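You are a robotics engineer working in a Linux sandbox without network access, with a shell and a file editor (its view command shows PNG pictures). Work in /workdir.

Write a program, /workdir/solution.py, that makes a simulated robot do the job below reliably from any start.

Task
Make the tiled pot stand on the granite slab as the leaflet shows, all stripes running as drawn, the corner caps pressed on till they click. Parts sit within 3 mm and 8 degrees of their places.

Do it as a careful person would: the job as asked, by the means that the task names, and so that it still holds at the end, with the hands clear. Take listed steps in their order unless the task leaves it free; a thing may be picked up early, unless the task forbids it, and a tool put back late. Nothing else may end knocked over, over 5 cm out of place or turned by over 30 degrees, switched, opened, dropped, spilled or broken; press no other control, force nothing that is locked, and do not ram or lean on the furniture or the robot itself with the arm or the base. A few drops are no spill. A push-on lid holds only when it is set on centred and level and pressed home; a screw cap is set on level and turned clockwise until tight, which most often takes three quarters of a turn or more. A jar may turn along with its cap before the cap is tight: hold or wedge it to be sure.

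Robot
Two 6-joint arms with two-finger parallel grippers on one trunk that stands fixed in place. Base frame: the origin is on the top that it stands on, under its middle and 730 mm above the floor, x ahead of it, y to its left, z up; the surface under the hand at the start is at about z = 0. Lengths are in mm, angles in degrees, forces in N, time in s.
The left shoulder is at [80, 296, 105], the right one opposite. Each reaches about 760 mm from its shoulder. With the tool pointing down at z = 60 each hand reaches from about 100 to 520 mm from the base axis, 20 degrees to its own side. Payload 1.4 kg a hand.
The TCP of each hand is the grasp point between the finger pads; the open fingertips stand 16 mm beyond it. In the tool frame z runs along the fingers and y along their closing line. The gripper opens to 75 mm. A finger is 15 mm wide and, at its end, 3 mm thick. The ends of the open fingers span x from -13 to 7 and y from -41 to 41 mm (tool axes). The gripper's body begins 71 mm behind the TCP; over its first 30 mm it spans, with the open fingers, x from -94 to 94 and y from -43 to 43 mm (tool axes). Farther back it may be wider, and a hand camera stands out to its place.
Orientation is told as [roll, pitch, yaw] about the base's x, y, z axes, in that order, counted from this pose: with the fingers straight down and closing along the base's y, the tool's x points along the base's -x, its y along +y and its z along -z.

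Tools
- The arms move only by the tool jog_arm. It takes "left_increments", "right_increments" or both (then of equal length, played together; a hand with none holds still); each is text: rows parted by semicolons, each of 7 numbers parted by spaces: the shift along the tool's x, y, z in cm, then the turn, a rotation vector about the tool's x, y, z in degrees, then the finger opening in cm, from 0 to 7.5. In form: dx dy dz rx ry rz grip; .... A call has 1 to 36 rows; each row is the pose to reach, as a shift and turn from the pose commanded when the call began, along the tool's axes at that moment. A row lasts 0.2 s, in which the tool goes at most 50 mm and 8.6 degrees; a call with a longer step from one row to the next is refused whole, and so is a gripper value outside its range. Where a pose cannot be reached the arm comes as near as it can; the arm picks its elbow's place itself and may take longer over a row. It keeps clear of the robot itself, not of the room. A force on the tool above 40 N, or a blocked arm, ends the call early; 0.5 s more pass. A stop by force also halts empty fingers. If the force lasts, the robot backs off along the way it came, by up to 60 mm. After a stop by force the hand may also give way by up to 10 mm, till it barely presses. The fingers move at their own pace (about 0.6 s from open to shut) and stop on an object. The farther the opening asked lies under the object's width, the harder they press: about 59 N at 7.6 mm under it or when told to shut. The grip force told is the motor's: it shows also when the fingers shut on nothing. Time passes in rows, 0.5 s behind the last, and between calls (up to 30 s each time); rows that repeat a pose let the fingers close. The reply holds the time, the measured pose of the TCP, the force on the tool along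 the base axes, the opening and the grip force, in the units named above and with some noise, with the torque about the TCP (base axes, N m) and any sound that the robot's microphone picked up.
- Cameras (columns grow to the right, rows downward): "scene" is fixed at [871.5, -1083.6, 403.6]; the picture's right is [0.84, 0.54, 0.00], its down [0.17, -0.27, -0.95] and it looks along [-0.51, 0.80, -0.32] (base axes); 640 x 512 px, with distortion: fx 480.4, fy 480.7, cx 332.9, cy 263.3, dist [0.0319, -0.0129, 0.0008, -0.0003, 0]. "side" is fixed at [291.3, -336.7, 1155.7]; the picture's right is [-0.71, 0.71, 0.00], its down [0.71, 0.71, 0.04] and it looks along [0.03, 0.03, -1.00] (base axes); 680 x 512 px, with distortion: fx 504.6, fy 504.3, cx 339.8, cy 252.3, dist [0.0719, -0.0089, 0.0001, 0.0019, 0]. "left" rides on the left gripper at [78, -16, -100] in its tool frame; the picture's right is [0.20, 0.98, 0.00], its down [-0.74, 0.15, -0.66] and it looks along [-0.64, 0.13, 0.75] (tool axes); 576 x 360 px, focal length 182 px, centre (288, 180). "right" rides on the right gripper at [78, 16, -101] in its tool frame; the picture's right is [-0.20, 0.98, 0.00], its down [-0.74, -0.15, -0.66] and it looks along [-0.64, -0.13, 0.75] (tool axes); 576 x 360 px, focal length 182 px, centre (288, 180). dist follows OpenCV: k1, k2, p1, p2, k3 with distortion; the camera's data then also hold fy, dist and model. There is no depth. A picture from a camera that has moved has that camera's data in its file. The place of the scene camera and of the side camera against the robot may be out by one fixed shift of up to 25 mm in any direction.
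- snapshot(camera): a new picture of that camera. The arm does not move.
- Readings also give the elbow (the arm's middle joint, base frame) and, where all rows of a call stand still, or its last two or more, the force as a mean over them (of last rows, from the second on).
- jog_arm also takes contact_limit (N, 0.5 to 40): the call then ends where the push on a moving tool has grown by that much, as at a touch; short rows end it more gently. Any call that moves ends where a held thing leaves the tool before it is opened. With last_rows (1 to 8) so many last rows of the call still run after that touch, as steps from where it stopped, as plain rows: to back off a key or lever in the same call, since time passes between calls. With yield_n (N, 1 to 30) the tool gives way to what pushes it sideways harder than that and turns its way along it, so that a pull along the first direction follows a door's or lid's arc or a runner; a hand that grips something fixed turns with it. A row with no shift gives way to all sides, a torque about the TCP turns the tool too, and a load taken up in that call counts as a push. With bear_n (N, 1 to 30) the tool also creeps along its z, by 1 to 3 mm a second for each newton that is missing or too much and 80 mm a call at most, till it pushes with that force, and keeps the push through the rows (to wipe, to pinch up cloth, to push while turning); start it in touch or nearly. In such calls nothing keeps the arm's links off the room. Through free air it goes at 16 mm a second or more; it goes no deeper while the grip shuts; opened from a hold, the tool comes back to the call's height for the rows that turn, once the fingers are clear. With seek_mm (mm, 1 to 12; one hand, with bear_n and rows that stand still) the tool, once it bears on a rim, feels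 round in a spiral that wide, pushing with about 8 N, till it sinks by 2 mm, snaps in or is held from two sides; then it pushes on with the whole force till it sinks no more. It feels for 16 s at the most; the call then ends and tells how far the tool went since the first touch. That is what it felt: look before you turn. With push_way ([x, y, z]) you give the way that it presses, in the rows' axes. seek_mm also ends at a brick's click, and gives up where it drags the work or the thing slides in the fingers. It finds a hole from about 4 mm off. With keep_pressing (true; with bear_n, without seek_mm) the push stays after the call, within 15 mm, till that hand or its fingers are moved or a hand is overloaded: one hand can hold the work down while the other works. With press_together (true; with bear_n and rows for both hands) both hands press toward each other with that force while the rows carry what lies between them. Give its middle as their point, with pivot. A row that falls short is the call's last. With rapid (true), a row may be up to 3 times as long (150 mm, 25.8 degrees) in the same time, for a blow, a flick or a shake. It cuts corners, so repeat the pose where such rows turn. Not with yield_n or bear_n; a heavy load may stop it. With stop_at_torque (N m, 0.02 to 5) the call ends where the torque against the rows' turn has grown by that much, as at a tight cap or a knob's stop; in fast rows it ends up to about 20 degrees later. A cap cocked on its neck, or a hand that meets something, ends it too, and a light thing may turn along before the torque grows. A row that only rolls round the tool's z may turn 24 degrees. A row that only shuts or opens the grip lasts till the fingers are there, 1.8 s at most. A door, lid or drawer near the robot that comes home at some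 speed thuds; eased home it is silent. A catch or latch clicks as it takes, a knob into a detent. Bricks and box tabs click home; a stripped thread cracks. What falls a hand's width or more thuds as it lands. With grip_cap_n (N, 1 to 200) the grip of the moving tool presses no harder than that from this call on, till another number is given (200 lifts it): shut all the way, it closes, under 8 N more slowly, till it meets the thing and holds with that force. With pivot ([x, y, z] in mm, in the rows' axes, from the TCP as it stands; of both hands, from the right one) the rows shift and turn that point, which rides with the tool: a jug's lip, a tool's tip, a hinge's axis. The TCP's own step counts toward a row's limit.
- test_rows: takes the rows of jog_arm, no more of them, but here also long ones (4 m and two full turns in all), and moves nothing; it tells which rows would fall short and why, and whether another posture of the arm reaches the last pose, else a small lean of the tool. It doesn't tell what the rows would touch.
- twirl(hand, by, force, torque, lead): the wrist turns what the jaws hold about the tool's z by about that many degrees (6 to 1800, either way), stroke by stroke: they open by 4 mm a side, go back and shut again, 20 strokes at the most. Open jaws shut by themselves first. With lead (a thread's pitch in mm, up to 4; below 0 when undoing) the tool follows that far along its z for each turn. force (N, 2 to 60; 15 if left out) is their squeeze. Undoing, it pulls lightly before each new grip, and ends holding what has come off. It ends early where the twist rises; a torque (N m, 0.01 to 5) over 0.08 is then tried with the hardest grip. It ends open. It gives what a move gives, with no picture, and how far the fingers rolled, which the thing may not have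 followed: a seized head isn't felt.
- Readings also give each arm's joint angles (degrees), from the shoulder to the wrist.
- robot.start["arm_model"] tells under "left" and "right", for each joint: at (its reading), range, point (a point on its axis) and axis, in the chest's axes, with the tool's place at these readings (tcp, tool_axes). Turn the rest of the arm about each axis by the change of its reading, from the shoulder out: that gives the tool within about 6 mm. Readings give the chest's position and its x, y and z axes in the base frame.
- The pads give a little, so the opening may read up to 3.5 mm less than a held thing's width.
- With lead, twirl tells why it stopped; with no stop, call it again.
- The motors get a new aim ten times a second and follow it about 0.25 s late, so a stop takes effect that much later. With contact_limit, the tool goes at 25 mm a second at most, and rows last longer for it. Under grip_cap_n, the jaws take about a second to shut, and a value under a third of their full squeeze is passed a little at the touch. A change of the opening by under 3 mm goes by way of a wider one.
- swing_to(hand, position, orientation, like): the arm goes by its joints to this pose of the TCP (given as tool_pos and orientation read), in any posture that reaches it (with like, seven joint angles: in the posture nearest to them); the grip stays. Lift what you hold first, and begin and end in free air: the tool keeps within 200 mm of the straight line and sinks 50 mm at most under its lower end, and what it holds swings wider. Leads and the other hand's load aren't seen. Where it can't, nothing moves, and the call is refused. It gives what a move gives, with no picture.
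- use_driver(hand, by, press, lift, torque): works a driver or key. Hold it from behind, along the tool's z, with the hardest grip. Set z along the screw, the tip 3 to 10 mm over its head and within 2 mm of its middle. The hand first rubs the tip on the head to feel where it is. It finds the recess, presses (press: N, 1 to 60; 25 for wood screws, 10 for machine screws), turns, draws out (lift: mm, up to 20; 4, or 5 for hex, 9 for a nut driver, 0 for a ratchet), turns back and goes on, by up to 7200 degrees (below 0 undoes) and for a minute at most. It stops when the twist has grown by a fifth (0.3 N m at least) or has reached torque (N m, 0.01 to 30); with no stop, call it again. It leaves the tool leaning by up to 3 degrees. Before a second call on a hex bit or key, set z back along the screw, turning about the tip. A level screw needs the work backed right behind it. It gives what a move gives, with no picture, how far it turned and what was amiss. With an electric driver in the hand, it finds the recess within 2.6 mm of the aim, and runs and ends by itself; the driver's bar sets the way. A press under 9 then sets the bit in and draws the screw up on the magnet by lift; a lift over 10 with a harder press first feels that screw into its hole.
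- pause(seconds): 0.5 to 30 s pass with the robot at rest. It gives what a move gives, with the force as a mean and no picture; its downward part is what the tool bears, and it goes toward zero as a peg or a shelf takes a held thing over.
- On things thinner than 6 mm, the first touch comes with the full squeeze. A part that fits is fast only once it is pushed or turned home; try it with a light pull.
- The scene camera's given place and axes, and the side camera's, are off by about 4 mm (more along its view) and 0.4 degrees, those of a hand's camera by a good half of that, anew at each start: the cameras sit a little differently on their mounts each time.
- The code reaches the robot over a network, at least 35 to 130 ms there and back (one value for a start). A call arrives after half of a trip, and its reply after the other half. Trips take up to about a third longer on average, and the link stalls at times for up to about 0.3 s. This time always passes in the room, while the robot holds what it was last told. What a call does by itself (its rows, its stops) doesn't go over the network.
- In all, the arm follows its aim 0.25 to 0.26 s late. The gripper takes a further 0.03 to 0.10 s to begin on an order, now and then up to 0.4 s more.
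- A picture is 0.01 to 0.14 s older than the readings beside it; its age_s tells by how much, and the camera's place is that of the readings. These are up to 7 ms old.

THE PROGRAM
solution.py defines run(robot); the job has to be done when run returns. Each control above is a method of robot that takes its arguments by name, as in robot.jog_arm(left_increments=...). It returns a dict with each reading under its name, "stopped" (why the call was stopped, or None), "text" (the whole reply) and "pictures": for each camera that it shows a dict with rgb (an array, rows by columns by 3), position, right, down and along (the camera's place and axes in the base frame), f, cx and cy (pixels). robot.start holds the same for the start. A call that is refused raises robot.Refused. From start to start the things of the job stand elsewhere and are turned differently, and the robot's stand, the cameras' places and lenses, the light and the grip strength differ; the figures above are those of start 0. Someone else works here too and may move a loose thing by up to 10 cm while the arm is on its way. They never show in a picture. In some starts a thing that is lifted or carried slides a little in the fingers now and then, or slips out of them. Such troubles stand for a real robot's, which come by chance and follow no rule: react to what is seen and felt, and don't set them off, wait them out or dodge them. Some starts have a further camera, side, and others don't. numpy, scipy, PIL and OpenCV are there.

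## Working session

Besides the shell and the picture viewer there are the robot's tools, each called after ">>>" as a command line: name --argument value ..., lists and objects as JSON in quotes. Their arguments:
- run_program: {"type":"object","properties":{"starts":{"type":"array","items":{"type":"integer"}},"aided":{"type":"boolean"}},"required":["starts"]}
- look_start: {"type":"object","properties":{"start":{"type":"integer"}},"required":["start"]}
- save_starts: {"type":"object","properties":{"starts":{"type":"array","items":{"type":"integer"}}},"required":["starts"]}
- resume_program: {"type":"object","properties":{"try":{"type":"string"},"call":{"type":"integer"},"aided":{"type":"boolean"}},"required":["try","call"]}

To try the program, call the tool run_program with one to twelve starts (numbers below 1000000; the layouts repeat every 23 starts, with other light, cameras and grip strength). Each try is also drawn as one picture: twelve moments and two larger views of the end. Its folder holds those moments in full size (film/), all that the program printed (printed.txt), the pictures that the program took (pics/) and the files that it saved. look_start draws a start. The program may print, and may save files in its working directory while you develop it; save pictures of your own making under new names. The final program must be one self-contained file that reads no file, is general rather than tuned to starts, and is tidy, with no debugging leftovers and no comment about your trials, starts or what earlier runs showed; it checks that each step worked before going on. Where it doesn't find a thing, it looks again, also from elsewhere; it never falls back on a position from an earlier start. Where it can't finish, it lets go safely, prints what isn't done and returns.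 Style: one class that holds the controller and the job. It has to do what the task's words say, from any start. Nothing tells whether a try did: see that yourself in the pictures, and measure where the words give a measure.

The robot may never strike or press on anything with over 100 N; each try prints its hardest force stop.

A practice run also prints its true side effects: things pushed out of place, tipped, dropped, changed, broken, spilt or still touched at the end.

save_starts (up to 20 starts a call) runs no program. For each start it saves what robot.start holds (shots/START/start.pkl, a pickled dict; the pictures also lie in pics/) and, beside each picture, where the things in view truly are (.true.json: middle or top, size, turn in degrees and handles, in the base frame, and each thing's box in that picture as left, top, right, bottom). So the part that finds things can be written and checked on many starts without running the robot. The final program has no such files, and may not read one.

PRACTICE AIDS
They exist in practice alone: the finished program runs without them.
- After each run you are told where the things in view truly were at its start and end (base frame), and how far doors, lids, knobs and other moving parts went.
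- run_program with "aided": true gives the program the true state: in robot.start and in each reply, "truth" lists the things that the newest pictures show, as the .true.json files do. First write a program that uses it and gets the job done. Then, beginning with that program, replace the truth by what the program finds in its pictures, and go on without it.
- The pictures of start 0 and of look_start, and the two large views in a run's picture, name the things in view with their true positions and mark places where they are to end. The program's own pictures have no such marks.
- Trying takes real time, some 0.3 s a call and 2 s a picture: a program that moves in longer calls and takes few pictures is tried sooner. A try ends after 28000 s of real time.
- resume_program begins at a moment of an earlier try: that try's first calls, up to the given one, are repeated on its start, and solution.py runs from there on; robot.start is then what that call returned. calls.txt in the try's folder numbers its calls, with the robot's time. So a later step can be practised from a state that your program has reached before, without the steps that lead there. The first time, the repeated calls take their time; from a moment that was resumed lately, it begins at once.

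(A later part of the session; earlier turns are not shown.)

```bash
cd /workdir/dev; cat src/a_head.py src/b_vision.py
```

```text
"""Assembles the tiled pot stand: corner caps, edge strips, centre tile, grey tiles, cream tiles.

Lengths are in mm, angles in degrees.  Poses are 4 x 4 matrices; a part's frame lies in the
middle of its underside, with x along its stripes or its length.
"""
import itertools
from contextlib import suppress
from functools import lru_cache
from types import SimpleNamespace as Record

import cv2
import numpy as np
from scipy.spatial.transform import Rotation

cv2.setNumThreads(1)

# ---------------------------------------------------------------------------- the kit
SLAB_HALF, SLAB_BOTTOM, SLAB_TOP, PIN_TOP = 102.0, 3.0, 16.0, 24.0
PITCH, RIDGE, BEVEL = 52.0, 5.6, 0.6
RIB = ((1.4, 0), (1.4, 2.9), (0, RIDGE))        # half of a rib's section, as (side, height)
BORDER, DOWEL, HOLE_RADIUS = 89.5, 50.0, 3.4
THICKNESS = 11.0
STEPS = ("cap", "strip", "centre", "grey", "cream")
NAMES = {"cap": "corner cap", "strip": "edge strip", "centre": "centre tile",
         "grey": "grey tile", "cream": "cream tile"}
TILES = ("centre", "grey", "cream")
HALF = {"cap": (9.0, 9.0), "strip": (78.0, 9.0), "centre": (24.0, 24.0),
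        "grey": (24.0, 24.0), "cream": (24.0, 24.0)}
# One quarter of the pattern as (x, y, direction); the rest follows by quarter turns.
QUARTER = {"cap": (BORDER, BORDER, 0), "strip": (0, BORDER, 0), "centre": (0, 0, 0),
           "grey": (0, PITCH, 0), "cream": (PITCH, PITCH, 0)}
# The tiles' bands from the middle outward, as (outer limit, brightness).
BANDS = {"centre": ((6.6, .45), (9.8, 1), (15.15, .45), (19.45, 1), (24, .45)),
         "grey": ((2.7, .35), (7.65, .5), (14.6, 1), (18.65, .5), (21.1, .8), (24, .5)),
         "cream": ((3.85, .55), (8.9, 1), (11, .8), (14.55, 1), (20.15, .65), (24, 1))}
TABLE_SHADE = 0.3
# Each kind's range of warmth and of brightness against the table.
COLOURS = {"cap": (0.15, 1, 0.6, 9), "strip": (0.05, 0.5, 0.5, 1.6), "centre": (0, 0.5, 1.2, 9),
           "grey": (-0.12, 0.12, 1.2, 9), "cream": (-0.05, 0.25, 1.4, 9)}
LEAFLET_HALF, LEAFLET_LENGTH, LEAFLET_LEAN, WALL_GAP = 210.0, 297.0, 60.0, 145.0

# ---------------------------------------------------------------------------- the robot
SIDES = {"left": 1, "right": -1}
JOINT_MIN = np.array([-148, -88, 16, -88, 2, -118.0])
JOINT_MAX = np.array([173, 118, 175, 88, 178, 118.0])
FRICTION = np.array([0.25, 0.65, 0.6, 0.55, 0.55, 0.38])     # lag of a sliding joint
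# An arm's model: joint offsets, sag, shift and turn of its foot, shift and turn of its camera.
MODEL = np.array([0.0] * 6 + [0, 0.3, 0.6, 0.45, -0.43, 0] + [0, 0, 0, 0, -0.6, 0] + [0] * 6)
MODEL_SPREAD = np.array([1.5, 1.5, 2, 3, 3, 2, 0.01, 0.15, 0.6, 0.3, 0.2, 0.01,
                         12, 8, 5, 0.5, 0.6, 0.3, 0.7, 0.7, 0.7, 0.3, 0.3, 0.3])
FOLDED = np.array([35, -10, 105, 84, 90, 0.0])
PARKED = np.array([12, -16, 62, 80, 90, 0.0])     # with the hand high above the other's way
UNLIKE = np.array([40, 35, 40, 25, 20, 70])     # changes of the joints that give a fresh view
STRETCHED = 70.0                                # elbow angle under which the hand settles late
OPEN = 75.0
CARRY_HEIGHT = 48.0
EASY_REACH, FULL_REACH = 490.0, 830.0           # from a shoulder to a part
RUN_UP = 11.0                                   # from the fingertips to a part that they shove
PATIENCE = 40                                   # steps without a part put in its place
TILTS = (0, 12, -12, 22, -24, 31, -33, 39)      # of the fingers about their closing line
SWING = 38.0                                    # of the fingers to each side, to roll a cap over
DEPTH = {"cap": 7.0, "strip": 6.5, "centre": 5.8, "grey": 5.8, "cream": 5.3}     # of the grip
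TIP, TIP_BACK, TIP_FRONT = 16.0, -6.0, 4.5     # the corners with which a finger first touches
FOCUS, MIDDLE, PICTURE = 181.8, np.array([287.5, 179.5]), (360, 576)
# A finger's sections from tip to root as (z, x of its back, x of its front, thickness).
FINGER = ((14, -6.5, 5.7, 2.8), (-13, -27.3, 5.7, 7.7), (-47, -49, 5.7, 22), (-66, -63, 10, 24))
# Balls (x, y, z, radius) that cover upper arm, forearm, wrist and gripper in their frames.
BALLS = tuple(np.array(balls, float) for balls in (
    [(0, 0, z, 48) for z in (0, 66, 132, 198, 264)],
    [(-30, 0, 25, 45)] + [(-60, 0, z, 40) for z in (65, 110, 155, 200)],
    [(0, 0, 0, 44), (0, 0, 74, 42)],
    [(-44, 0, -125, 38), (35, 0, -118, 22), (80, 0, -106, 24)]
    + [(x, y, -84, 26) for x in (-12, -70) for y in (-24, 24)]))
# The left gripper and an arm's foot with the room that the robot keeps round them.
GUARDED = np.array([(-44, 0, -125, 38), (35, -8, -118, 22), (76, -16, -128, 24)]
                   + [(x, y, -77, 26) for x in (-12, -68) for y in (-43, 0, 43)], float)
FOOT = np.array([41, 112, 35.0])
FEET = ((0, 0), (60, 300), (60, -300))
# Balls that cover the mast and the arms' feet.
TRUNK = np.array([(0, 0, 25, 52), (0, 0, 70, 46)]
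                 + [(-z / 4, 0, 110 + z, 42) for z in range(0, 500, 40)]
                 + [(60, y, z, 44) for y in (300, -300) for z in (10, 55)], float)

# Colour channels in which an edge is brighter on a known side.
LIGHT, BRASS, ANY = np.full(3, 1 / 3), np.array([0.55, 0, -0.85]), np.zeros(3)


# ---------------------------------------------------------------------------- geometry
def shift(x=0.0, y=0.0, z=0.0):
    pose = np.eye(4)
    pose[:3, 3] = x, y, z
    return pose


def spin(axis, angle):
    """Turn (or array of turns) about coordinate axis 0, 1 or 2."""
    angle = np.radians(angle)
    pose = np.zeros(np.shape(angle) + (4, 4))
    i, j = (axis + 1) % 3, (axis + 2) % 3
    pose[..., axis, axis] = pose[..., 3, 3] = 1
    pose[..., i, i] = pose[..., j, j] = np.cos(angle)
    pose[..., j, i] = np.sin(angle)
    pose[..., i, j] = -pose[..., j, i]
    return pose


def flat(x, y, yaw, z=0.0):
    """A level pose."""
    return shift(x, y, z) @ spin(2, yaw)


def heading(pose):
    return np.degrees(np.arctan2(pose[..., 1, 0], pose[..., 0, 0]))


def lean(pose):
    """The angle between a frame's z axis and the vertical."""
    return np.degrees(np.arccos(np.clip(pose[2, 2], -1, 1)))


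def levelled(pose, z=None):
    return flat(pose[0, 3], pose[1, 3], heading(pose), pose[2, 3] if z is None else z)


def from_vector(vector):
    """Pose from a shift and a rotation vector."""
    pose = shift(*vector[:3])
    pose[:3, :3] = cv2.Rodrigues(np.radians(np.array(vector[3:6], float)))[0]
    return pose


def to_vector(pose):
    turn = Rotation.from_matrix(pose[..., :3, :3]).as_rotvec(degrees=True)
    return np.concatenate([pose[..., :3, 3], turn], axis=-1)


def inverse(pose):
    return np.linalg.inv(pose)


def carry(pose, points):
    """Points of a frame (or of an array of frames) in its parent's coordinates."""
    return points @ np.swapaxes(pose[..., :3, :3], -1, -2) + pose[..., None, :3, 3]


def length(vectors):
    return np.sqrt(np.sum(np.square(vectors), axis=-1))


def box_distance(points, pose, half):
    """Signed distance of points from a box that stands on the xy plane of its frame."""
    out = np.abs(carry(inverse(pose), points) - (0, 0, half[2])) - half
    return length(np.maximum(out, 0)) + np.minimum(out.max(axis=-1), 0)


def segment_distance(points, start, end):
    along = end - start
    part = np.clip(np.sum((points - start) * along, -1) / np.sum(along * along, -1), 0, 1)
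    return length(points - start - part[..., None] * along)


def leaflet_distance(points, leaflet):
    """Signed distance from the leaning leaflet and the wall behind it.

    The leaflet's frame lies in the middle of its foot, with x toward the wall.
    """
    x, y, z = np.moveaxis(carry(inverse(leaflet), points), -1, 0)
    slope = np.radians(LEAFLET_LEAN)
    front = z * np.cos(slope) - x * np.sin(slope)
    beside = np.maximum(np.abs(y) - LEAFLET_HALF - 12, z - LEAFLET_LENGTH * np.sin(slope))
    return np.minimum(np.maximum(front, beside), WALL_GAP - x)


def depth_in_hull(points, corners):
    """How far points lie inside the convex hull of the corners, as seen from above."""
    ways = spin(2, np.arange(0, 360, 5.0))[:, :2, 0].T
    return ((np.array(corners) @ ways).max(axis=0) - points[..., :2] @ ways).min(axis=-1)


def half_size(kind):
    return np.array([*HALF[kind], THICKNESS / 2])


def outline(kind):
    """Points round the underside of a part."""
    x, y = HALF[kind]
    return np.array([(a, b, 0) for a in np.linspace(-x, x, 2 + int(x // 16)) for b in (-y, 0, y)])


def overlap(first, second):
    """Whether two parts claim the same piece of table."""
    return any(box_distance(carry(a.pose, 0.8 * outline(a.kind) + (0, 0, THICKNESS / 2)), b.pose,
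                            half_size(b.kind)).min() < 0
               for a, b in ((first, second), (second, first)))


def loose_part(kind, pose, sharpness=0.6, inserted=False, upright=False):
    """A part that is not yet known to be in its place, and how sharply it has been seen.

    An upright strip stands on its narrow side; a rough one lies on the slab, on any side.
    """
    return Record(kind=kind, pose=pose, sharpness=sharpness, inserted=inserted, upright=upright,
                  rough=False, nudges=0)


def width(kind):
    return 2 * HALF[kind][1]


# ---------------------------------------------------------------------------- kinematics
def links(side, q):
    """Frames of upper arm, forearm, wrist and tool for joint angles q, from the shoulder."""
    q = np.moveaxis(np.asarray(q, float), -1, 0)
    upper = spin(2, -side * q[0]) @ shift(x=20) @ spin(1, q[1])
    fore = upper @ shift(z=264) @ spin(1, q[2])
    wrist = fore @ shift(x=-60, z=245) @ spin(1, q[3])
    tool = (wrist @ shift(z=74) @ spin(0, side * (90 - q[4])) @ spin(2, -side * q[5])
            @ shift(x=44, z=166.3))
    return upper, fore, wrist, tool


def to_polar(q):
    """Joint angles with the three pitch joints told as wrist radius, height and pitch."""
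    upper, fore = np.radians(q[..., 1]), np.radians(q[..., 1] + q[..., 2])
    polar = np.array(q, float)
    polar[..., 1] = 264 * np.sin(upper) + 245 * np.sin(fore) - 60 * np.cos(fore)
    polar[..., 2] = 264 * np.cos(upper) + 245 * np.cos(fore) + 60 * np.sin(fore)
    polar[..., 3] = q[..., 1:4].sum(axis=-1)
    return polar


def from_polar(polar):
    """The inverse of to_polar; not a number where the wrist is out of reach."""
    radius, height, fore = polar[..., 1], polar[..., 2], np.hypot(60, 245)
    cosine = (radius ** 2 + height ** 2 - 264 ** 2 - fore ** 2) / (2 * 264 * fore)
    bend = np.arccos(np.where(np.abs(cosine) < 1.01, np.clip(cosine, -1, 1), np.nan))
    q = np.array(polar, float)
    q[..., 1] = np.degrees(np.arctan2(radius, height)
                           - np.arctan2(fore * np.sin(bend), 264 + fore * np.cos(bend)))
    q[..., 2] = np.degrees(bend + np.arctan2(60, 245))
    q[..., 3] = polar[..., 3] - q[..., 1] - q[..., 2]
    return q


def solve_joints(side, tool):
    """Joint angles for a tool pose that is told from the shoulder."""
    hub = (tool @ shift(x=-44, z=-166.3))[..., :3, 3]
    azimuth = np.degrees(np.arctan2(hub[..., 1], hub[..., 0]))
    axes = spin(2, -azimuth) @ tool
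    pitch = np.arctan2(axes[..., 0, 2], axes[..., 2, 2]) % (2 * np.pi)
    return from_polar(np.stack([
        -side * azimuth, length(hub[..., :2]) - 20 - 74 * np.sin(pitch),
        hub[..., 2] - 74 * np.cos(pitch), np.degrees(pitch),
        90 + side * np.degrees(np.arcsin(np.clip(axes[..., 1, 2], -1, 1))),
        -side * np.degrees(np.arctan2(axes[..., 1, 0], axes[..., 1, 1]))], axis=-1))


def joint_room(q):
    """Degrees to the nearest joint limit; negative where out of range or reach."""
    return np.nan_to_num(np.minimum(q - JOINT_MIN, JOINT_MAX - q).min(axis=-1), nan=-99)


def joint_errors(q, model):
    """What the joints truly stand beyond their readings: offsets and sag under weight."""
    pitch = np.radians(np.cumsum(q[..., 1:4], axis=-1))
    wrist = np.sin(pitch[..., 2])
    fore = np.sin(pitch[..., 1] - 0.24) + 0.3 * wrist
    sag = np.stack([0 * wrist, 1.3 * np.sin(pitch[..., 0]) + fore, fore, wrist,
                    np.cos(np.radians(q[..., 4])) * np.cos(pitch[..., 2]), 0 * wrist], axis=-1)
    return model[:6] + model[6:12] * sag


def camera_mount(side):
    """The nominal pose of a hand's camera in its tool frame."""
    axes = np.array([[0.2029 * side, -0.7385, -0.6429], [0.9792, 0.1531 * side, 0.1332 * side],
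                     [0.0, -0.6566, 0.7543]])
    mount = shift(78.14, -16.25 * side, -100.66)
    mount[:3, :3] = Rotation.from_matrix(axes).as_matrix()
    return mount


def shoulder(side):
    return shift(60, 300 * side, 105)


def reached(arm, q):
    """Where the links of an arm truly are when its joints read q."""
    return [arm.base @ frame for frame in links(arm.side, q + joint_errors(q, arm.model))]


def tool_pose(arm, q):
    return reached(arm, q)[3]


def joints_for(arm, pose):
    """The readings at which the tool truly has this pose."""
    true = solve_joints(arm.side, inverse(arm.base) @ pose)
    return true - joint_errors(true - joint_errors(true, arm.model), arm.model)


def set_model(arm, model):
    """Gives an arm a model, and the places of foot and camera that follow from it."""
    arm.model = model
    arm.base = shoulder(arm.side) @ from_vector(model[12:18])
    arm.mount = shift(z=TIP) @ from_vector(model[18:24]) @ shift(z=-TIP) @ arm.finger_mount


def lookout_postures():
    """An even spread of postures from which a hand camera overlooks the table."""
    low, high = (-125, 190, 170, 130, 65, -112), (100, 480, 330, 190, 115, 112)
    postures = from_polar(np.random.default_rng(0).uniform(low, high, (5500, 6)))
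    tips = shoulder(1) @ links(1, postures)[3] @ shift(z=TIP)
    return postures[(joint_room(postures) > 3) & (tips[:, 2, 3] > 85)]


def finger_corners(opening):
    """Corners in the tool frame, by finger, section and corner."""
    return np.array([[[(x, sign * (opening / 2 + y), z) for x in (back, front) for y in (0, thick)]
                      for z, back, front, thick in FINGER] for sign in (1, -1)])


def arm_balls(arm, q):
    """Centres and radii of the balls that cover an arm but for its fingers."""
    balls = [part.copy() for part in BALLS]
    balls[3][1:3, 1] = -arm.side * np.array([8, 16])
    centres = [carry(frame, part[:, :3]) for frame, part in zip(reached(arm, q), balls)]
    return np.concatenate(centres, axis=-2), np.concatenate(balls)[:, 3]


def guard_room(side, q, opening):
    """How far a hand stays from its own upper arm and from the arms' feet."""
    upper, _, _, tool = links(side, q)
    tips = finger_corners(opening).reshape(-1, 3)
    centres = carry(tool, np.vstack([GUARDED[:, :3] * (1, side, 1), tips]))
    bone = carry(upper, BALLS[0][[0, -1], :3])
    gaps = [segment_distance(centres, bone[..., :1, :], bone[..., 1:, :]) - 42]
    gaps += [box_distance(centres, shift(0, y, -105), FOOT) for y in (0, -600 * side)]
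    return (np.min(gaps, axis=0) - np.r_[GUARDED[:, 3], np.zeros(len(tips))]).min(axis=-1)


def resampled(path, progress, marks):
< truncated lines 342-738 >
... = np.stack([x, y, 0 * x], axis=-1)
    weight = np.full(x.shape, 1e-3)
    total = 0.5 * weight
    for view in views:
        seen = carry(inverse(view.camera), ground)
        pixels = project(seen)
        near = (sample(view.clear, pixels) > 0.99) * (300 / length(seen)) ** 4
        shade = sample(view.image, pixels).mean(axis=2) / view.table
        total += near * np.clip(2 * (shade - 1.25), 0, 1)
        weight += near
    bright = np.float32(total / weight)
    bright[box_distance(ground, slab, np.full(3, SLAB_HALF + 10)) <= 0] = 0
    scores = []
    for yaw in yaws:
        depth, side = turned_grid(340, scale, yaw)
        side = np.abs(side) - LEAFLET_HALF
        areas = ((1, (side < 0) & (depth > 0) & (depth < 35)),
                 (-1, (side < 60) & (depth < 0) & (depth > -35)),
                 (-0.4, (side > 0) & (side < 40) & (depth > 0) & (depth < 25)),
                 (-0.6, (side > 20) & (side < 100) & (depth > 0) & (depth < 120)))
        kernel = sum(sign * area / area.sum() for sign, area in areas)
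        scores.append(cv2.filter2D(bright, -1, np.float32(kernel)))
    far = np.maximum(length(ground - slab[:3, 3]) - 350, 0)
    scores = (np.array(scores) - far / 1500) * (x > 250)
    index, row, column = np.unravel_index(scores.argmax(), scores.shape)
    debug("leaflet", x[row, column], y[row, column], yaws[index], float(scores.max()), float((scores * (np.hypot(x - x[row, column], y - y[row, column]) > 150)).max()))  #dbg
    return flat(x[row, column], y[row, column], yaws[index]) if scores.max() > least else None


@lru_cache(None)
def appearance(kind, yaw, scale, blur):
    """A part on the table as seen from above, with each pixel's distance outside it."""
    half = np.ceil((1.2 * max(HALF[kind]) + 7) / scale) * scale
    x, y = np.abs(turned_grid(half, scale / 2, yaw))
    out = (np.hypot(x, y) - HALF[kind][0] if kind == "cap"
           else np.maximum(x - HALF[kind][0], y - HALF[kind][1]))
    image = np.float32(out < 0)
    if kind in BANDS:
        limits, shades = np.transpose(BANDS[kind] + ((np.inf, TABLE_SHADE),))
        across = np.where((out > 0) | (kind == "centre"), np.maximum(x, y), y)
        image = np.float32(shades[np.searchsorted(limits, across)])
    return cv2.GaussianBlur(image, (0, 0), 2 * blur / scale)[::2, ::2].copy(), out[::2, ::2]


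def stand_out(view, kind, colours):
    """The colour feature in which a kind of part differs most from the table."""
    red, green, blue = np.moveaxis(colours / view.tint / view.table, -1, 0)
    if kind == "cap":
        return np.float32(np.clip((red + green) / 2 - 1.4 * blue, 0, 0.6))
    if kind == "strip":
        return np.float32(np.clip((red - green) / (red + green + 0.3) - 0.01, 0, 0.11))
    return np.float32(np.minimum((red + green + blue) / 3, 5))


def resemblance(view, kind, pose, strict=False):
    """How well the picture shows a part of this kind at a pose in the camera's frame, 0 to 1.

    A strict judgement wants nearly all of the part in view, and in its usual colour.
    """
    whole = 0.85 if strict else 0.2
    blur = round(max(1, 1.1 * length(pose[:3, 3]) / FOCUS))
    pattern, out = appearance(kind, 0, 1.5, blur)
    steps = 1.5 * (np.arange(len(out)) - len(out) // 2)
    x, y = np.meshgrid(steps, steps)
    upper, lower = (project(carry(pose, np.stack([x, y, 0 * x + z], axis=-1)))
                    for z in (THICKNESS, 0))
    colours, clear = sample(view.image, upper), sample(view.clear, upper) > 0.99
    inside, ring = clear & (out < -2), clear & (out > 3) & (out < 9)
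    if inside.sum() < whole * np.sum(out < -2) or not ring.any():
        return 0.0
    value = stand_out(view, kind, colours)
    red, green, blue = colours[inside].mean(axis=0) / view.tint / view.table
    view.colour = (float((red - blue) / (red + blue)), float(green))  #dbg
    low, high, dark, bright = COLOURS[kind]
    if strict and not (low < (red - blue) / (red + blue + 1e-6) < high and dark < green < bright):
        return 0.0
    if kind in BANDS:
        shading = np.linalg.qr(np.c_[x[inside], y[inside], np.ones(inside.sum())])[0]
        seen, drawn = (one[inside] - shading @ (one[inside] @ shading) for one in (value, pattern))
        return seen @ drawn / (length(seen) * length(drawn) + 1e-9)
    limit = max(np.median(value[inside]) / 2, 0.2 if kind == "cap" else 0.015)
    beside = np.minimum(value, stand_out(view, kind, sample(view.image, lower))) < limit
    ends = [beside[ring & (sign * x > HALF[kind][0])] for sign in (1, -1)]
    unseen = 0.6 if strict else 0.8
    free = min(np.mean(zone) if len(zone) else unseen for zone in [beside[ring]] + ends)
    return np.mean(value[inside] > limit) * min(1, 0.3 + free)


def match_holes(view, pose, slack):
    """A strip's pose in the camera's frame, moved so that its holes meet the picture's; or None."""
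    along = np.arange(-86.0, 87)
    lines = np.stack(np.broadcast_arrays(along[:, None], (0, 6, -6), THICKNESS), axis=-1)
    pixels = project(carry(pose, lines))
    middle, *sides = np.moveaxis(sample(view.image, pixels), 1, 0)
    contrast = np.min([length(middle - side) / (length(side) + 5) for side in sides], axis=0)
    contrast *= (sample(view.clear, pixels) > 0.99).all(axis=1)
    contrast = np.minimum(contrast, 0.4)
    plain, holes = np.convolve(contrast, np.ones(7) / 7, "same"), {}
    for place in (DOWEL, -DOWEL):
        peak = np.argmax(plain * (np.abs(along - place) < slack))
        if plain[peak] > 0.14:
            near = np.abs(along - along[peak]) < 7
            holes[place] = np.average(along, weights=contrast ** 2 * near)
    if not holes:
        return None
    top = pose @ shift(x=np.mean([seen - place for place, seen in holes.items()]), z=THICKNESS)
    if len(holes) == 2:
        top[:3, 3] *= 2 * DOWEL / (holes[DOWEL] - holes[-DOWEL])
    return top @ shift(z=-THICKNESS)


def fit_part(view, kind, guess, spread, reaches=(5, 3, 2, 1.5), others=(), strict=False,
             pivot=np.eye(4)):
    """Refines a part's world pose; the result tells how well the picture bears it out.

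    spread counts along and about the axes of the pivot, a pose in the part's frame.
    """
    edges = part_edges(kind, (inverse(guess) @ view.camera)[:3, 3], guess[2, 3] < 8, bool(others))
    edges = edges[unhidden(view.camera[:3, 3], moved_edges(guess, edges), others)]
    edges, prior = moved_edges(inverse(pivot), edges), inverse(view.camera) @ guess @ pivot
    start, holed = prior, True
    if kind == "strip":
        start = fit_pose(view, prior, edges, np.multiply(spread, (0.01, 1, 0.01, 0.01, 0.01, 1)),
                         reaches).pose
        matched = match_holes(view, start @ inverse(pivot), 5 * spread[0])
        holed = matched is not None
        start, reaches = matched @ pivot if holed else start, (4, 3, 2, 1.5)
    fit = fit_pose(view, prior, edges, spread, reaches, start)
    pose = fit.pose @ inverse(pivot)
    part = loose_part(kind, view.camera @ pose, FOCUS / length(pose[:3, 3]))
    part.share, part.holed = fit.share, holed
    part.likeness = holed * resemblance(view, kind, pose, strict)
    return part


def find_parts(view, plane, span, only=None, slant=False):
    """The parts that lie on a frame's xy plane, or at some slant to it, within span of its origin.

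    A kind that is sought alone may be partly hidden.
    """
    found = []
    spread = (6, 6, 8, 6, 6, 6) if slant else (6, 6, 1.5, 0.3, 0.3, 6)
    for kinds, scale, step in ((TILES, 2.5, 10), (("cap",), 2.5, 180), (("strip",), 3.5, 4)):
        if only and only not in kinds:
            continue
        top, valid = top_view(view, plane @ shift(z=THICKNESS), scale, span)
        image = stand_out(view, kinds[0], top)
        if only == "strip":                        # its flanks would make it look broader
            foot, shown = top_view(view, plane, scale, span)
            image[shown] = np.minimum(image, stand_out(view, only, foot))[shown]
        image[~valid] = kinds is TILES
        choices = [(kind, yaw) for kind in ([only] if only else kinds)
                   for yaw in range(0, 90 if kind == "centre" else 180, step)]
        border = 12 if "strip" in kinds else 0 if only in TILES else None
        patterns = [(pattern, None if border is None else np.float32(out < border))
                    for kind, yaw in choices for pattern, out in [appearance(kind, yaw, scale, 2)]]
        matches = best_matches(image, patterns, 0.5, int(25 / scale), span // 12)
        for score, column, row, index in matches:
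            kind, yaw = choices[index]
            guess = plane @ flat(scale * column - span, scale * row - span, yaw)
            if kind in ("grey", "cream") and not slant:
                trials = [(kind, guess @ spin(2, turn)) for kind in TILES[1:] for turn in (0, 90)]
                kind, guess = max(trials, key=lambda trial: resemblance(
                    view, trial[0], inverse(view.camera) @ trial[1], strict=not only))
            part = fit_part(view, kind, guess, spread, (6, 4, 2.5, 1.5)[not only:], strict=not only)
            part.colour = getattr(view, "colour", None)  #dbg
            if part.likeness > 0.72 and part.share > 0.45 and only in (None, kind):
                found.append(part)
            elif only == "strip" and not (slant or part.holed) and score > 0.62:
                found.append(loose_part(kind, guess, upright=True))
                found[-1].share, found[-1].likeness = score, 0  #dbg
    return found


def find_strays(view, slab, kind):
    """The caps or tiles of a kind that lie on the slab or lean on its rim, the clearest last."""
    half, ridge = HALF[kind][0], slab @ shift(z=SLAB_TOP + RIDGE)
    found = find_parts(view, ridge, 150 + int(1.2 * half), kind, slant=True)
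    tilts = (10, 23, 36, 48, 60) if kind in TILES else ()
    for side, along, turn, tilt in itertools.product(range(0, 360, 90), (-75, 0, 75),
                                                     (-25, 0, 25), tilts):
        plane = ridge @ spin(2, side) @ flat(SLAB_HALF, along, turn) @ spin(1, tilt)
        eye = (inverse(plane) @ view.camera)[:3, 3]
        if eye[2] > 0.45 * length(eye) and length(eye) < 330:
            found += find_parts(view, plane @ shift(x=10), 45 + int(1.6 * half), kind, slant=True)
    return sorted(found, key=lambda part: part.share + part.likeness)


def spare_brown(view, known):
    """A picture's evidence for a further strip: 1 on brown that no known part explains, 0 where
    one may or where the hand hides it, else -1."""
    brown = ((stand_out(view, "strip", view.image) > 0.03)
             & (stand_out(view, "cap", view.image) < 0.25)
             & (stand_out(view, "grey", view.image) < 1.7))
    explained = np.zeros(PICTURE, np.uint8)
    for part in known:
        corners = np.vstack([outline(part.kind) + (0, 0, z) for z in (0, THICKNESS)])
        seen = carry(inverse(view.camera) @ view.slab @ part.pose, corners)
        if seen[:, 2].min() > 5:
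            fill_hull(explained, project(seen), 1)
    explained = cv2.dilate(explained, np.ones((3, 3), np.uint8))
    return cv2.GaussianBlur(np.float32(view.clear * (brown * (2.0 - explained) - 1)), (0, 0), 1)


def find_rod(views, known):
    """The rough pose of a further strip that lies anyhow on the slab, in the slab's frame; or None.

    It is the rod (x, y, z, yaw, pitch, roll) that best fits the spare brown of all views.
    """
    maps = [(inverse(view.camera) @ view.slab, spare_brown(view, known)) for view in views]
    body = np.array(list(itertools.product(np.linspace(-75, 75, 9), (-7, 7), (-3.5, 3.5))))
    random = np.random.default_rng(0)
    rods = random.uniform((-170, -170, 10, 0, -15, 0), (170, 170, 45, 180, 15, 180), (30000, 6))
    for stride in np.geomspace(10, 0.5, 14):
        poses = spin(2, rods[:, 3]) @ spin(1, rods[:, 4])
        poses[:, :3, 3] = rods[:, :3]
        points = carry(poses @ spin(0, rods[:, 5]), body)
        scores = np.mean([sample(evidence, project(carry(slab, points))).mean(axis=1)
                          for slab, evidence in maps], axis=0)
        best = np.argsort(-scores)[:40]
        debug("rod", rods[best[0]], float(scores[best[0]])) if stride < 0.51 else 0  #dbg
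        steps = stride * random.normal(size=(60, 40, 6)) * (1, 1, 0.5, 0.7, 0.5, 6)
        rods = (rods[best] + steps).reshape(-1, 6)
    return poses[best[0]] @ shift(z=-THICKNESS / 2) if scores[best[0]] > 0.15 else None


def pitting(view, pose):
    """How uneven the top of a cap at this pose looks: little, unless its socket is uppermost."""
    x, y = (axis.ravel() for axis in turned_grid(6, 0.75, 0))
    top = np.c_[x, y, 0 * x + THICKNESS][np.hypot(x, y) < 5.6]
    colours = sample(view.image, project(carry(inverse(view.camera) @ pose, top)))
    shade, shading = np.log(colours[:, :2].mean(axis=1) + 10), np.linalg.qr(top)[0]
    return np.std(shade - shading @ (shade @ shading))


def redness(view, pose):
    """How much the picture shows of a strip's colour where the top of one at this pose would be."""
    _, beside, above = (inverse(pose) @ view.camera)[:3, 3]
    if abs(beside) > 1.2 * (above - THICKNESS):      # one on the table beyond would look the same
        return 0.0
    points = np.array([(x, y, THICKNESS) for x in range(-70, 71, 10) for y in (-4, 4)])
    pixels = project(carry(inverse(view.camera) @ pose, points))
    colours = sample(view.image, pixels)[sample(view.clear, pixels) > 0.99]
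    return np.median(stand_out(view, "strip", colours)) if len(colours) > 10 else 0.0


def lines_up(view, part, others):
    """Whether most of what a view shows of a part lies on the same rays as these others."""
    eye, half = view.camera[:3, 3], HALF[part.kind][0]
    points = carry(part.pose, np.array([(x, 0, THICKNESS) for x in np.linspace(-half, half, 25)]))
    points = points[sample(view.clear, project(carry(inverse(view.camera), points))) > 0.99]
    covered = np.zeros(len(points), bool)
    for other in others:
        size = half_size(other.kind) + (4, 4, 0)
        covered |= hidden(eye, eye + 3 * (points - eye), other.pose, size)
    return 2 * covered.sum() > len(points)


def along_ray(view, pose, height):
    """The pose, moved to this height along the ray on which the view shows it."""
    ray = (pose @ shift(z=THICKNESS / 2) - view.camera)[:3, 3]
    return shift(*ray * (height - pose[2, 3]) / ray[2]) @ pose


def sharpness(arm, postures, points):
    """Pixels to the mm with which each posture's camera would show each point."""
    mask, sharp = hand_mask(arm.mount, arm.opening), []
    for first in range(0, len(postures), 200):
        cameras = tool_pose(arm, postures[first:first + 200]) @ arm.mount
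        seen = carry(inverse(cameras), points)
        distance = length(seen)
        rise = np.maximum(cameras[:, 2, 3:] - points[:, 2], 0) / distance
        clear = sample(mask, project(seen)) > 0.99
        sharp.append(np.float32(clear * FOCUS * np.sqrt(rise) / distance))
    return np.vstack(sharp)
```

```bash
cd /workdir/dev; sed -n 335,540p src/a_head.py
```

```text
    bone = carry(upper, BALLS[0][[0, -1], :3])
    gaps = [segment_distance(centres, bone[..., :1, :], bone[..., 1:, :]) - 42]
    gaps += [box_distance(centres, shift(0, y, -105), FOOT) for y in (0, -600 * side)]
    return (np.min(gaps, axis=0) - np.r_[GUARDED[:, 3], np.zeros(len(tips))]).min(axis=-1)


def resampled(path, progress, marks):
    """The postures at which the progress along a joint path passes the marks."""
    return np.stack([np.interp(marks, progress, joint) for joint in path.T], axis=1)


def paced(side, path, step, turn):
    """Picks rows from a dense joint path so that the tool starts and stops softly."""
    tools = links(side, path)[3]
    moves = to_vector(inverse(tools[:-1]) @ tools[1:])
    effort = np.maximum(length(moves[:, :3]) / step, length(moves[:, 3:]) / turn) + 1e-9
    effort = np.r_[0, np.cumsum(effort)]
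    speed = np.ones(int(effort[-1] + 3))
    speed[[1, -2]], speed[[0, -1]] = 0.7, 0.3
    return resampled(path, effort, np.cumsum(speed) / speed.sum() * effort[-1])


def between(corners, count=16):
    """A dense path of straight legs through the given corners."""
    legs = [np.linspace(a, b, count, endpoint=False) for a, b in zip(corners, corners[1:])]
    return np.concatenate(legs + [[corners[-1]]])


def finger_skin(opening):
    """Points that lie densely on the fingers' long edges, in the tool frame."""
    corners = finger_corners(opening)
    edges = [np.linspace(corners[:, k], corners[:, k + 1], 5) for k in range(len(FINGER) - 1)]
    return np.reshape(edges, (-1, 3))


def symmetries(kind):
    """The turns that leave a part looking the same."""
    return spin(2, np.arange(0.0, 360, {"cap": 20, "centre": 90}.get(kind, 180)))


@lru_cache(None)
def grasps(kind):
    """The ways to hold a part: the tool's poses in its frame, and what each one costs."""
    poses, costs = [], []
    yaws = range(0, 360, {"cap": 20, "strip": 180}.get(kind, 90))
    for yaw, tilt, along in itertools.product(yaws, TILTS, (0, 28, -28, 62, -62)):
        if along and kind != "strip":
            continue
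        tool = spin(2, yaw) @ spin(1, 180 - tilt)
        anchor = np.clip((TIP_BACK + TIP_FRONT) / 2 + tilt / 7.5, TIP_BACK, TIP_FRONT)
        tips = carry(tool, np.array([(x, 0, TIP) for x in (anchor, TIP_BACK, TIP_FRONT)]))
        height = THICKNESS - DEPTH[kind] - 0.045 * abs(tilt) - tips[:, 2].min()
        poses.append(shift(along - tips[0, 0], -tips[0, 1], height) @ tool)
        costs.append((tilt / 22) ** 2 + (along / 30) ** 2)
    return np.array(poses), np.array(costs)


def rolling_holds(tilts, height):
    """The tool's poses, at these tilts, with a cap's middle between the pads at that height."""
    return shift(z=height) @ spin(1, 180 - np.array(tilts, float)) @ shift(z=2 - TIP)


@lru_cache(None)
def pokes():
    """The ways to set the shut fingertips on the middle of a part, and what each one costs."""
    tilts = np.outer((20, 35, 46, 53, 58, 62), (1, -1)).ravel()
    ways = list(itertools.product(range(0, 360, 15), (0, *tilts)))
    poses = [shift(z=THICKNESS + FINGER[0][3] * abs(np.sin(np.radians(tilt))))
             @ spin(2, yaw) @ spin(0, tilt) @ spin(1, 180) @ shift(z=-TIP) for yaw, tilt in ways]
    return np.array(poses), np.array([(tilt / 15) ** 2 for _, tilt in ways])


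def strokes(kind):
    """Yields the ways to move a part over the table: by a push from beside or a drag on its top.

    Each is (way, offset of the fingertips, their run-up, longest move, cost), in the part's frame.
    """
    strip = kind == "strip"
    for turn, along in itertools.product(range(0, 360, 10), (0, 55, -55) if strip else (0,)):
        way = spin(2, turn)[:3, 0]
        if not strip or abs(way[1]) > 0.7:
            track = (along, 0, THICKNESS / 2) - np.arange(60)[:, None] * way
            start = track[np.argmax(box_distance(track, np.eye(4), half_size(kind)) >= RUN_UP)]
            farthest, cost = (70, 3) if along else (140, 0)
            yield way, shift(*start[:2], 2.5 - THICKNESS), RUN_UP - 3, farthest, cost
        if not along and turn % 30 == 0:
            yield way, np.eye(4), 0, 60, 12


# ---------------------------------------------------------------------------- pictures
def project(points):
    """Pixels of points in camera coordinates; points behind it land far outside."""
    depth = points[..., 2:]
    return np.where(depth > 5, points[..., :2] / np.maximum(depth, 5) * FOCUS + MIDDLE, -1e3)


def sample(image, pixels):
    """An image's values at fractional pixels."""
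    pixels = np.clip(pixels, -1e3, 2e3).astype(np.float32)
    grid = pixels.reshape(len(pixels), -1, 2)
    values = cv2.remap(np.asarray(image, np.float32), grid, None, cv2.INTER_LINEAR)
    return values.reshape(pixels.shape[:-1] + image.shape[2:])


def fill_hull(mask, pixels, value):
    hull = cv2.convexHull(np.clip(pixels, -3e3, 3e3).astype(np.float32))
    cv2.fillConvexPoly(mask, np.round(hull).astype(np.int32), value)


def straight_edge(start, end, dark_side, channel=LIGHT, spacing=3.0):
    """Samples of an edge, one per row: point, tangent, way to its dark side, channel."""
    start, end = np.array(start, float), np.array(end, float)
    count = max(2, int(length(end - start) / spacing) + 1)
    rest = np.r_[(end - start) / length(end - start), dark_side, channel]
    return np.c_[np.linspace(start, end, count), np.tile(rest, (count, 1))]


def round_edge(centre, radius, angles, outward, channel):
    """Samples of a level arc, laid out like those of a straight edge."""
    way = np.c_[np.cos(angles), np.sin(angles), 0 * angles]
    return np.c_[centre + radius * way, np.cross((0, 0, 1), way), outward * way,
                 np.tile(channel, (len(angles), 1))]


def moved_edges(pose, edges):
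    turn = pose[:3, :3].T
    return np.c_[carry(pose, edges[:, :3]), edges[:, 3:6] @ turn, edges[:, 6:9] @ turn,
                 edges[:, 9:]]


def hidden(eye, points, pose, half):
    """Which points a box hides from the eye."""
    local = inverse(pose @ shift(z=THICKNESS / 2))
    start = carry(local, eye[None])
    ray = carry(local, points) - start
    ray[np.abs(ray) < 1e-9] = 1e-9
    near, far = (-half - start) / ray, (half - start) / ray
    enter, leave = np.minimum(near, far).max(axis=1), np.maximum(near, far).min(axis=1)
    return (enter < leave) & (enter < 1) & (leave > 0)


def find_edges(view, pose, edges, reach):
    """Looks across each edge sample for the true edge, up to reach pixels away.

    Returns the samples that can be seen, the pixels found, their normals and whether found.
    """
    points = carry(pose, edges[:, :3])
    pixels = project(points)
    seen = sample(view.clear, pixels) > 0.99
    if not seen.any():
        return edges[seen], pixels[seen], pixels[seen], seen[seen]
    edges, points, pixels = edges[seen], points[seen], pixels[seen]
    tangent = project(points + 0.1 * edges[:, 3:6] @ pose[:3, :3].T) - pixels
    tangent /= length(tangent)[:, None] + 1e-12
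    normal = tangent[:, ::-1] * (-1, 1)
    dark = project(points + 0.1 * edges[:, 6:9] @ pose[:3, :3].T) - pixels
    normal *= np.where(np.sum(dark * normal, 1) < 0, -1, 1)[:, None]
    offsets = np.arange(-reach - 1, reach + 1.01, 0.5)
    track = pixels[:, None] + normal[:, None] * offsets[:, None]
    tracks = track[:, None] + np.array([-0.8, 0, 0.8])[:, None, None] * tangent[:, None, None]
    profile = sample(view.image, tracks).mean(axis=1)
    step = profile[:, :-3] - profile[:, 3:]
    offsets = offsets[:-3] + 0.75
    grey = step.mean(axis=2)
    unsigned = np.sqrt(grey ** 2 + 2 * np.sum((step - grey[..., None]) ** 2, axis=2))
    strength = np.where(edges[:, 9:12].any(axis=1)[:, None],
                        np.einsum("nkc,nc->nk", step, edges[:, 9:12]), unsigned)
    peak = (strength[:, 1:-1] >= strength[:, :-2]) & (strength[:, 1:-1] > strength[:, 2:])
    rating = peak * strength[:, 1:-1] / (1 + (offsets[1:-1] / reach) ** 2)
    best, rows = rating.argmax(axis=1) + 1, np.arange(len(edges))
    before, top, after = (strength[rows, best + k] for k in (-1, 0, 1))
    fine = np.clip(0.5 * (after - before) / np.maximum(2 * top - before - after, 1e-6), -1, 1)
    found = (rating.max(axis=1) > 0) & (top > 4)
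    return edges, pixels + normal * (offsets[best] + 0.5 * fine)[:, None], normal, found


def fit_pose(view, prior, samples, spread, reaches=(5, 3, 2, 1.5), start=None):
    """Refines a thing's pose in the camera's frame so that its edges meet the picture's.

    spread is how far the pose may change, along and about the thing's own axes.  Blur moves
    all edges alike toward their dark side; that swell is found along with the pose.
    """
    stiffness = np.diag(1 / np.square(np.r_[spread, 0.1]))
    pose, swell = prior if start is None else start, 0.0
    for reach in reaches:
        edges, pixels, normal, found = find_edges(view, pose, samples, reach)
        if found.sum() < 6:
            return Record(pose=prior, count=0, share=0.0)
        points, pixels, normal = edges[found, :3], pixels[found], normal[found]
        for scale in (reach / 2, reach / 3, reach / 4):
            seen = carry(pose, points)
            miss = np.sum((project(seen) - pixels) * normal, axis=1) + swell
            slope = np.c_[normal, -np.sum(normal * seen[:, :2], 1) / seen[:, 2]]
            slope = slope * FOCUS / seen[:, 2:] @ pose[:3, :3]
            jacobian = np.c_[slope, np.radians(np.cross(points, slope)), np.ones(len(miss))]
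            weighted = jacobian.T / (1 + (miss / scale) ** 2) / 0.5 ** 2
            information = weighted @ jacobian + stiffness
            pull = weighted @ miss + stiffness @ np.r_[to_vector(inverse(prior) @ pose), swell]
            change = -np.linalg.solve(information, pull)
            pose, swell = pose @ from_vector(change), swell + change[6]
    found[found] = np.abs(miss) < 0.8
    view.swell = swell  #dbg
    return Record(pose=pose, count=found.sum(), share=found.mean(), edges=edges, met=found,
                  information=information[:6, :6])
```

```bash
cd /workdir/dev; sed -n 1,205p src/b_vision.py
```

```text
def hand_mask(mount, opening):
    """1 where the camera sees past its own gripper."""
    mask = np.zeros(PICTURE, np.uint8)
    mask[3:-3, 3:-3] = 1
    fingers = project(carry(inverse(mount), finger_corners(opening)))
    for finger in fingers:
        for section in range(len(FINGER) - 1):
            fill_hull(mask, finger[section:section + 2].reshape(-1, 2), 0)
    body = [(x, y, z) for x in (-92, 12) for y in (-45, 45) for z in (-62, -100)]
    fill_hull(mask, project(carry(inverse(mount), np.array(body, float))), 0)
    return cv2.erode(mask, np.ones((5, 5), np.uint8))


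def finger_edges(opening):
    """The fingers' outline as their own camera sees it, in the tool frame."""
    edges = []
    for sign, finger in zip((1, -1), finger_corners(opening)):
        for start, end, dark in ((finger[0, 3], finger[1, 3], (0, -sign, 0)),
                                 (finger[1, 3], finger[2, 3], (0, -sign, 0)),
                                 (finger[0, 2], finger[0, 3], (0, 0, -1)),
                                 (finger[0, 2], finger[0, 0], (0, sign, 0)),
                                 (finger[0, 0], finger[1, 0], (0, sign, 0))):
            trim = 0.2 * (end - start)
            edges.append(straight_edge(start + trim, end - trim, dark, spacing=2))
    return np.vstack(edges)


def quarters(eye):
    """The four quarter turns, each with the eye as it is seen from the turned frame."""
    return [(turn, turn[:3, :3].T @ eye) for turn in spin(2, np.arange(4) * 90.0)]


def slab_edges(eye, ribs=True):
    """The slab's rim and the sides of its ribs as they show to an eye in its frame."""
    edges = []
    for turn, (_, ahead, above) in quarters(eye):
        y, z = ((SLAB_HALF, SLAB_BOTTOM + BEVEL / 2) if ahead > SLAB_HALF
                else (SLAB_HALF - BEVEL, SLAB_TOP))
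        lines = [straight_edge((-94, y, z), (94, y, z), (0, 1, 0), LIGHT, 5)]
        for rib, cell in itertools.product((-1.5, -0.5, 0.5, 1.5), (-1, 0, 1)) if ribs else ():
            slant = (rib * PITCH - ahead) / (above - SLAB_TOP)
            y, z = np.add((rib * PITCH, SLAB_TOP), max(RIB, key=lambda at: at[0] + slant * at[1]))
            lines.append(straight_edge((cell * PITCH - 18, y, z), (cell * PITCH + 18, y, z),
                                       (0, -1, 0), LIGHT, 6))
        edges.append(moved_edges(turn, np.vstack(lines)))
    return np.vstack(edges)


def part_edges(kind, eye, foot=False, inlaid=False):
    """A part's outline and stripes as they show to an eye in its frame.

    On the table its foot shows too; inlaid, a tile is brighter than the joints round it.
    """
    if kind == "cap":
        radius, toward = HALF[kind][0], np.arctan2(eye[1], eye[0])
        half = np.linspace(-1.35, 1.35, 14)
        sides = [straight_edge(radius * way + (0, 0, 2), radius * way + (0, 0, THICKNESS - 2),
                               way, BRASS, 2)
                 for way in np.outer((1, -1), (-np.sin(toward), np.cos(toward), 0))]
        return np.vstack([round_edge((0, 0, THICKNESS), radius, toward + np.pi + half, 1, BRASS),
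                          round_edge((0, 0, THICKNESS), radius + BEVEL, toward + half, 1, ANY),
                          round_edge((0, 0, 0), radius, toward + half, 1, BRASS), *sides])
    edges, bands, top = [], BANDS.get(kind, ()), THICKNESS - BEVEL / 2
    for index, (turn, (_, ahead, _)) in enumerate(quarters(eye)):
        along, out = HALF[kind][::-1] if index % 2 else HALF[kind]
        side = (ahead - out) * THICKNESS * FOCUS / length(eye) ** 2       # its breadth in pixels
        lines = [straight_edge((2 - along, out, z), (along - 2, out, z), (0, 1, 0),
                               LIGHT if inlaid and bands else ANY, 1.5 if along < 10 else 4)
                 for z, shows in ((top, not 0 < side < 2.5), (0, foot and side > 0)) if shows]
        for (limit, inner), (_, outer) in zip(bands, bands[1:]):
            if abs(inner - outer) > 0.25 and (kind == "centre" or index % 2 == 0):
                half = (limit if kind == "centre" else along) - 2
                lines.append(straight_edge((-half, limit, THICKNESS), (half, limit, THICKNESS),
                                           (0, np.sign(inner - outer), 0), LIGHT, 4))
        if kind == "strip" and index % 2 == 0:
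            angles = np.arange(18) * np.pi / 9
            lines.append(round_edge((DOWEL, 0, top), HOLE_RADIUS, angles, -1, ANY))
        edges += [moved_edges(turn, line) for line in lines]
    return np.vstack(edges)


def unhidden(eye, edges, parts):
    """Which edge samples none of these parts hides or crowds."""
    seen = np.ones(len(edges), bool)
    for part in parts:
        seen &= ~hidden(eye, edges[:, :3], part.pose, half_size(part.kind) + 1)
    return seen


def below(view, height):
    """The frame of a level plane, with its origin under the camera."""
    return shift(*view.camera[:2, 3], height)


def top_view(view, plane, scale, span):
    """The picture laid out on a frame's xy plane, span round its origin, and where it is valid."""
    steps = np.arange(-span, span, scale)
    x, y = np.meshgrid(steps, steps)
    pixels = project(carry(inverse(view.camera) @ plane, np.stack([x, y, 0 * x], axis=-1)))
    return sample(view.image, pixels), sample(view.clear, pixels) > 0.99


def best_matches(image, patterns, floor, spacing, most):
    """Peaks of the correlation with any (pattern, mask), as (score, column, row, index).

    A little grain is added, lest blank areas match everything.
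    """
    size = len(patterns[0][0])
    image = image + 0.01 * np.random.default_rng(0).standard_normal(image.shape, np.float32)
    scores = np.nan_to_num([cv2.matchTemplate(image, pattern, cv2.TM_CCOEFF_NORMED, mask=mask)
                            for pattern, mask in patterns], posinf=0, neginf=0)
    score = scores.max(axis=0)
    peaks = (score >= cv2.dilate(score, np.ones((spacing, spacing), np.uint8))) & (score > floor)
    found = [(score[row, column], column + size / 2 - 0.5, row + size / 2 - 0.5,
              scores[:, row, column].argmax()) for row, column in zip(*np.nonzero(peaks))]
    return sorted(found, reverse=True)[:most]


def turned_grid(half, scale, yaw):
    """x and y, in a turned frame, of the pixels of a square pattern."""
    steps = np.arange(-half, half + 0.01, scale, dtype=np.float32)
    x, y = np.meshgrid(steps, steps)
    cosine, sine = np.float32(np.cos(np.radians(yaw))), np.float32(np.sin(np.radians(yaw)))
    return x * cosine + y * sine, y * cosine - x * sine


def fit_slab(view, guess, placed, spread, reaches=(5, 3, 2, 1.5)):
    """Refines the slab's pose by its own edges and those of the parts placed on it.

    The fit is sound if the edges meet the picture's in both directions, at the rim and inside.
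    """
    eye = (inverse(guess) @ view.camera)[:3, 3]
    groups, blockers = [(None, slab_edges(eye))], list(placed)
    for part in placed:
        if part.kind != "cap":
            own = part_edges(part.kind, carry(inverse(part.pose), eye[None])[0], inlaid=True)
            groups.append((part, moved_edges(part.pose, own)))
    if view.held is not None:
        blockers.append(Record(kind=view.held.kind,
                               pose=inverse(guess) @ view.tool @ view.held.pose))
    edges = np.vstack([own[unhidden(eye, own, [part for part in blockers if part is not owner])]
                       for owner, own in groups])
    fit = fit_pose(view, inverse(view.camera) @ guess, edges, spread, reaches)
    fit.sound = fit.count > 50
    if fit.sound:
        group = 2 * (np.abs(fit.edges[:, :2]).max(axis=1) > SLAB_HALF - 1) + (
            np.abs(fit.edges[:, 3]) > 0.7)
        fit.groups = [(int(np.sum(group == k)), round(float(fit.met[group == k].mean()), 2)) for k in range(4) if np.any(group == k)]  #dbg
        fit.sound = all(fit.met[group == k].mean() > 0.5
                        for k in range(4) if np.sum(group == k) > 9)
    return fit


def slab_guesses(view, placed, yaws):
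    """Yields rough poses of the slab: where a picture shows its dark grid, or a bright square."""
    scale, span = 5.0, 620
    top, valid = top_view(view, below(view, SLAB_TOP), scale, span)
    grey = top.mean(axis=2)
    grey[~valid] = np.median(grey[valid])
    closed = cv2.morphologyEx(grey, cv2.MORPH_CLOSE, np.ones((5, 5), np.uint8))
    lines = cv2.GaussianBlur(np.minimum(1 - grey / (closed + 1), 0.3) * valid, (0, 0), 0.8)
    grids, squares = [], []
    for yaw in yaws:
        x, y = np.abs(turned_grid(100, scale, yaw))
        beside = np.minimum(*np.abs(np.abs(np.array([x, y]) - PITCH) - PITCH / 2))
        beside = np.maximum(beside, np.maximum(x, y) - 1.5 * PITCH)
        grids.append((np.float32(np.exp(-(beside / 8) ** 2)), None))
        x, y = turned_grid(150, scale, yaw)
        points = np.stack([x, y, 0 * x + SLAB_TOP + 1], axis=-1)
        bright = np.maximum(np.abs(x), np.abs(y)) < SLAB_HALF
        for part in placed:
            if part.kind == "strip":
                bright &= box_distance(points, part.pose, half_size("strip")) > 0
        squares.append((np.float32(bright), None))
    matches = best_matches(lines, grids, 0.3, 9, 3) + best_matches(grey / 50, squares, 0.4, 15, 3)
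    for _, column, row, index in matches:
        yield below(view, 0) @ flat(scale * column - span, scale * row - span, yaws[index])


def find_slab(view, placed=(), yaws=np.arange(0, 90, 7.5), least=120):
    """Finds the slab anywhere in a picture, from a rough place of the camera."""
    fits, spread = [], (30, 30, 25, 4, 4, 10)
    for guess in slab_guesses(view, placed, yaws):
        pose = inverse(view.camera) @ guess
        rim = fit_pose(view, pose, slab_edges(inverse(pose)[:3, 3], ribs=False), spread,
                       (14, 10, 6, 4))
        fits += [fit_slab(view, start, placed, spread, (8, 6, 4, 3, 2, 1.5))
                 for start in (guess, view.camera @ rim.pose)]
    fits = [fit for fit in fits if fit.count > least and fit.share > (0.65 if placed else 0.8)
            and lean(view.camera @ fit.pose) < 10]
    return max(fits, key=lambda fit: fit.count, default=None)


def find_leaflet(views, slab, least):
    """The leaflet's frame, from its bright foot of known width on the dark table."""
    scale, yaws = 5.0, np.arange(-70, 70.1, 2.0)
    x, y = np.meshgrid(np.arange(0, 1100, scale), np.arange(-850, 850, scale))
    ground = np.stack([x, y, 0 * x], axis=-1)
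    weight = np.full(x.shape, 1e-3)
    total = 0.5 * weight
    for view in views:
        seen = carry(inverse(view.camera), ground)
        pixels = project(seen)
```

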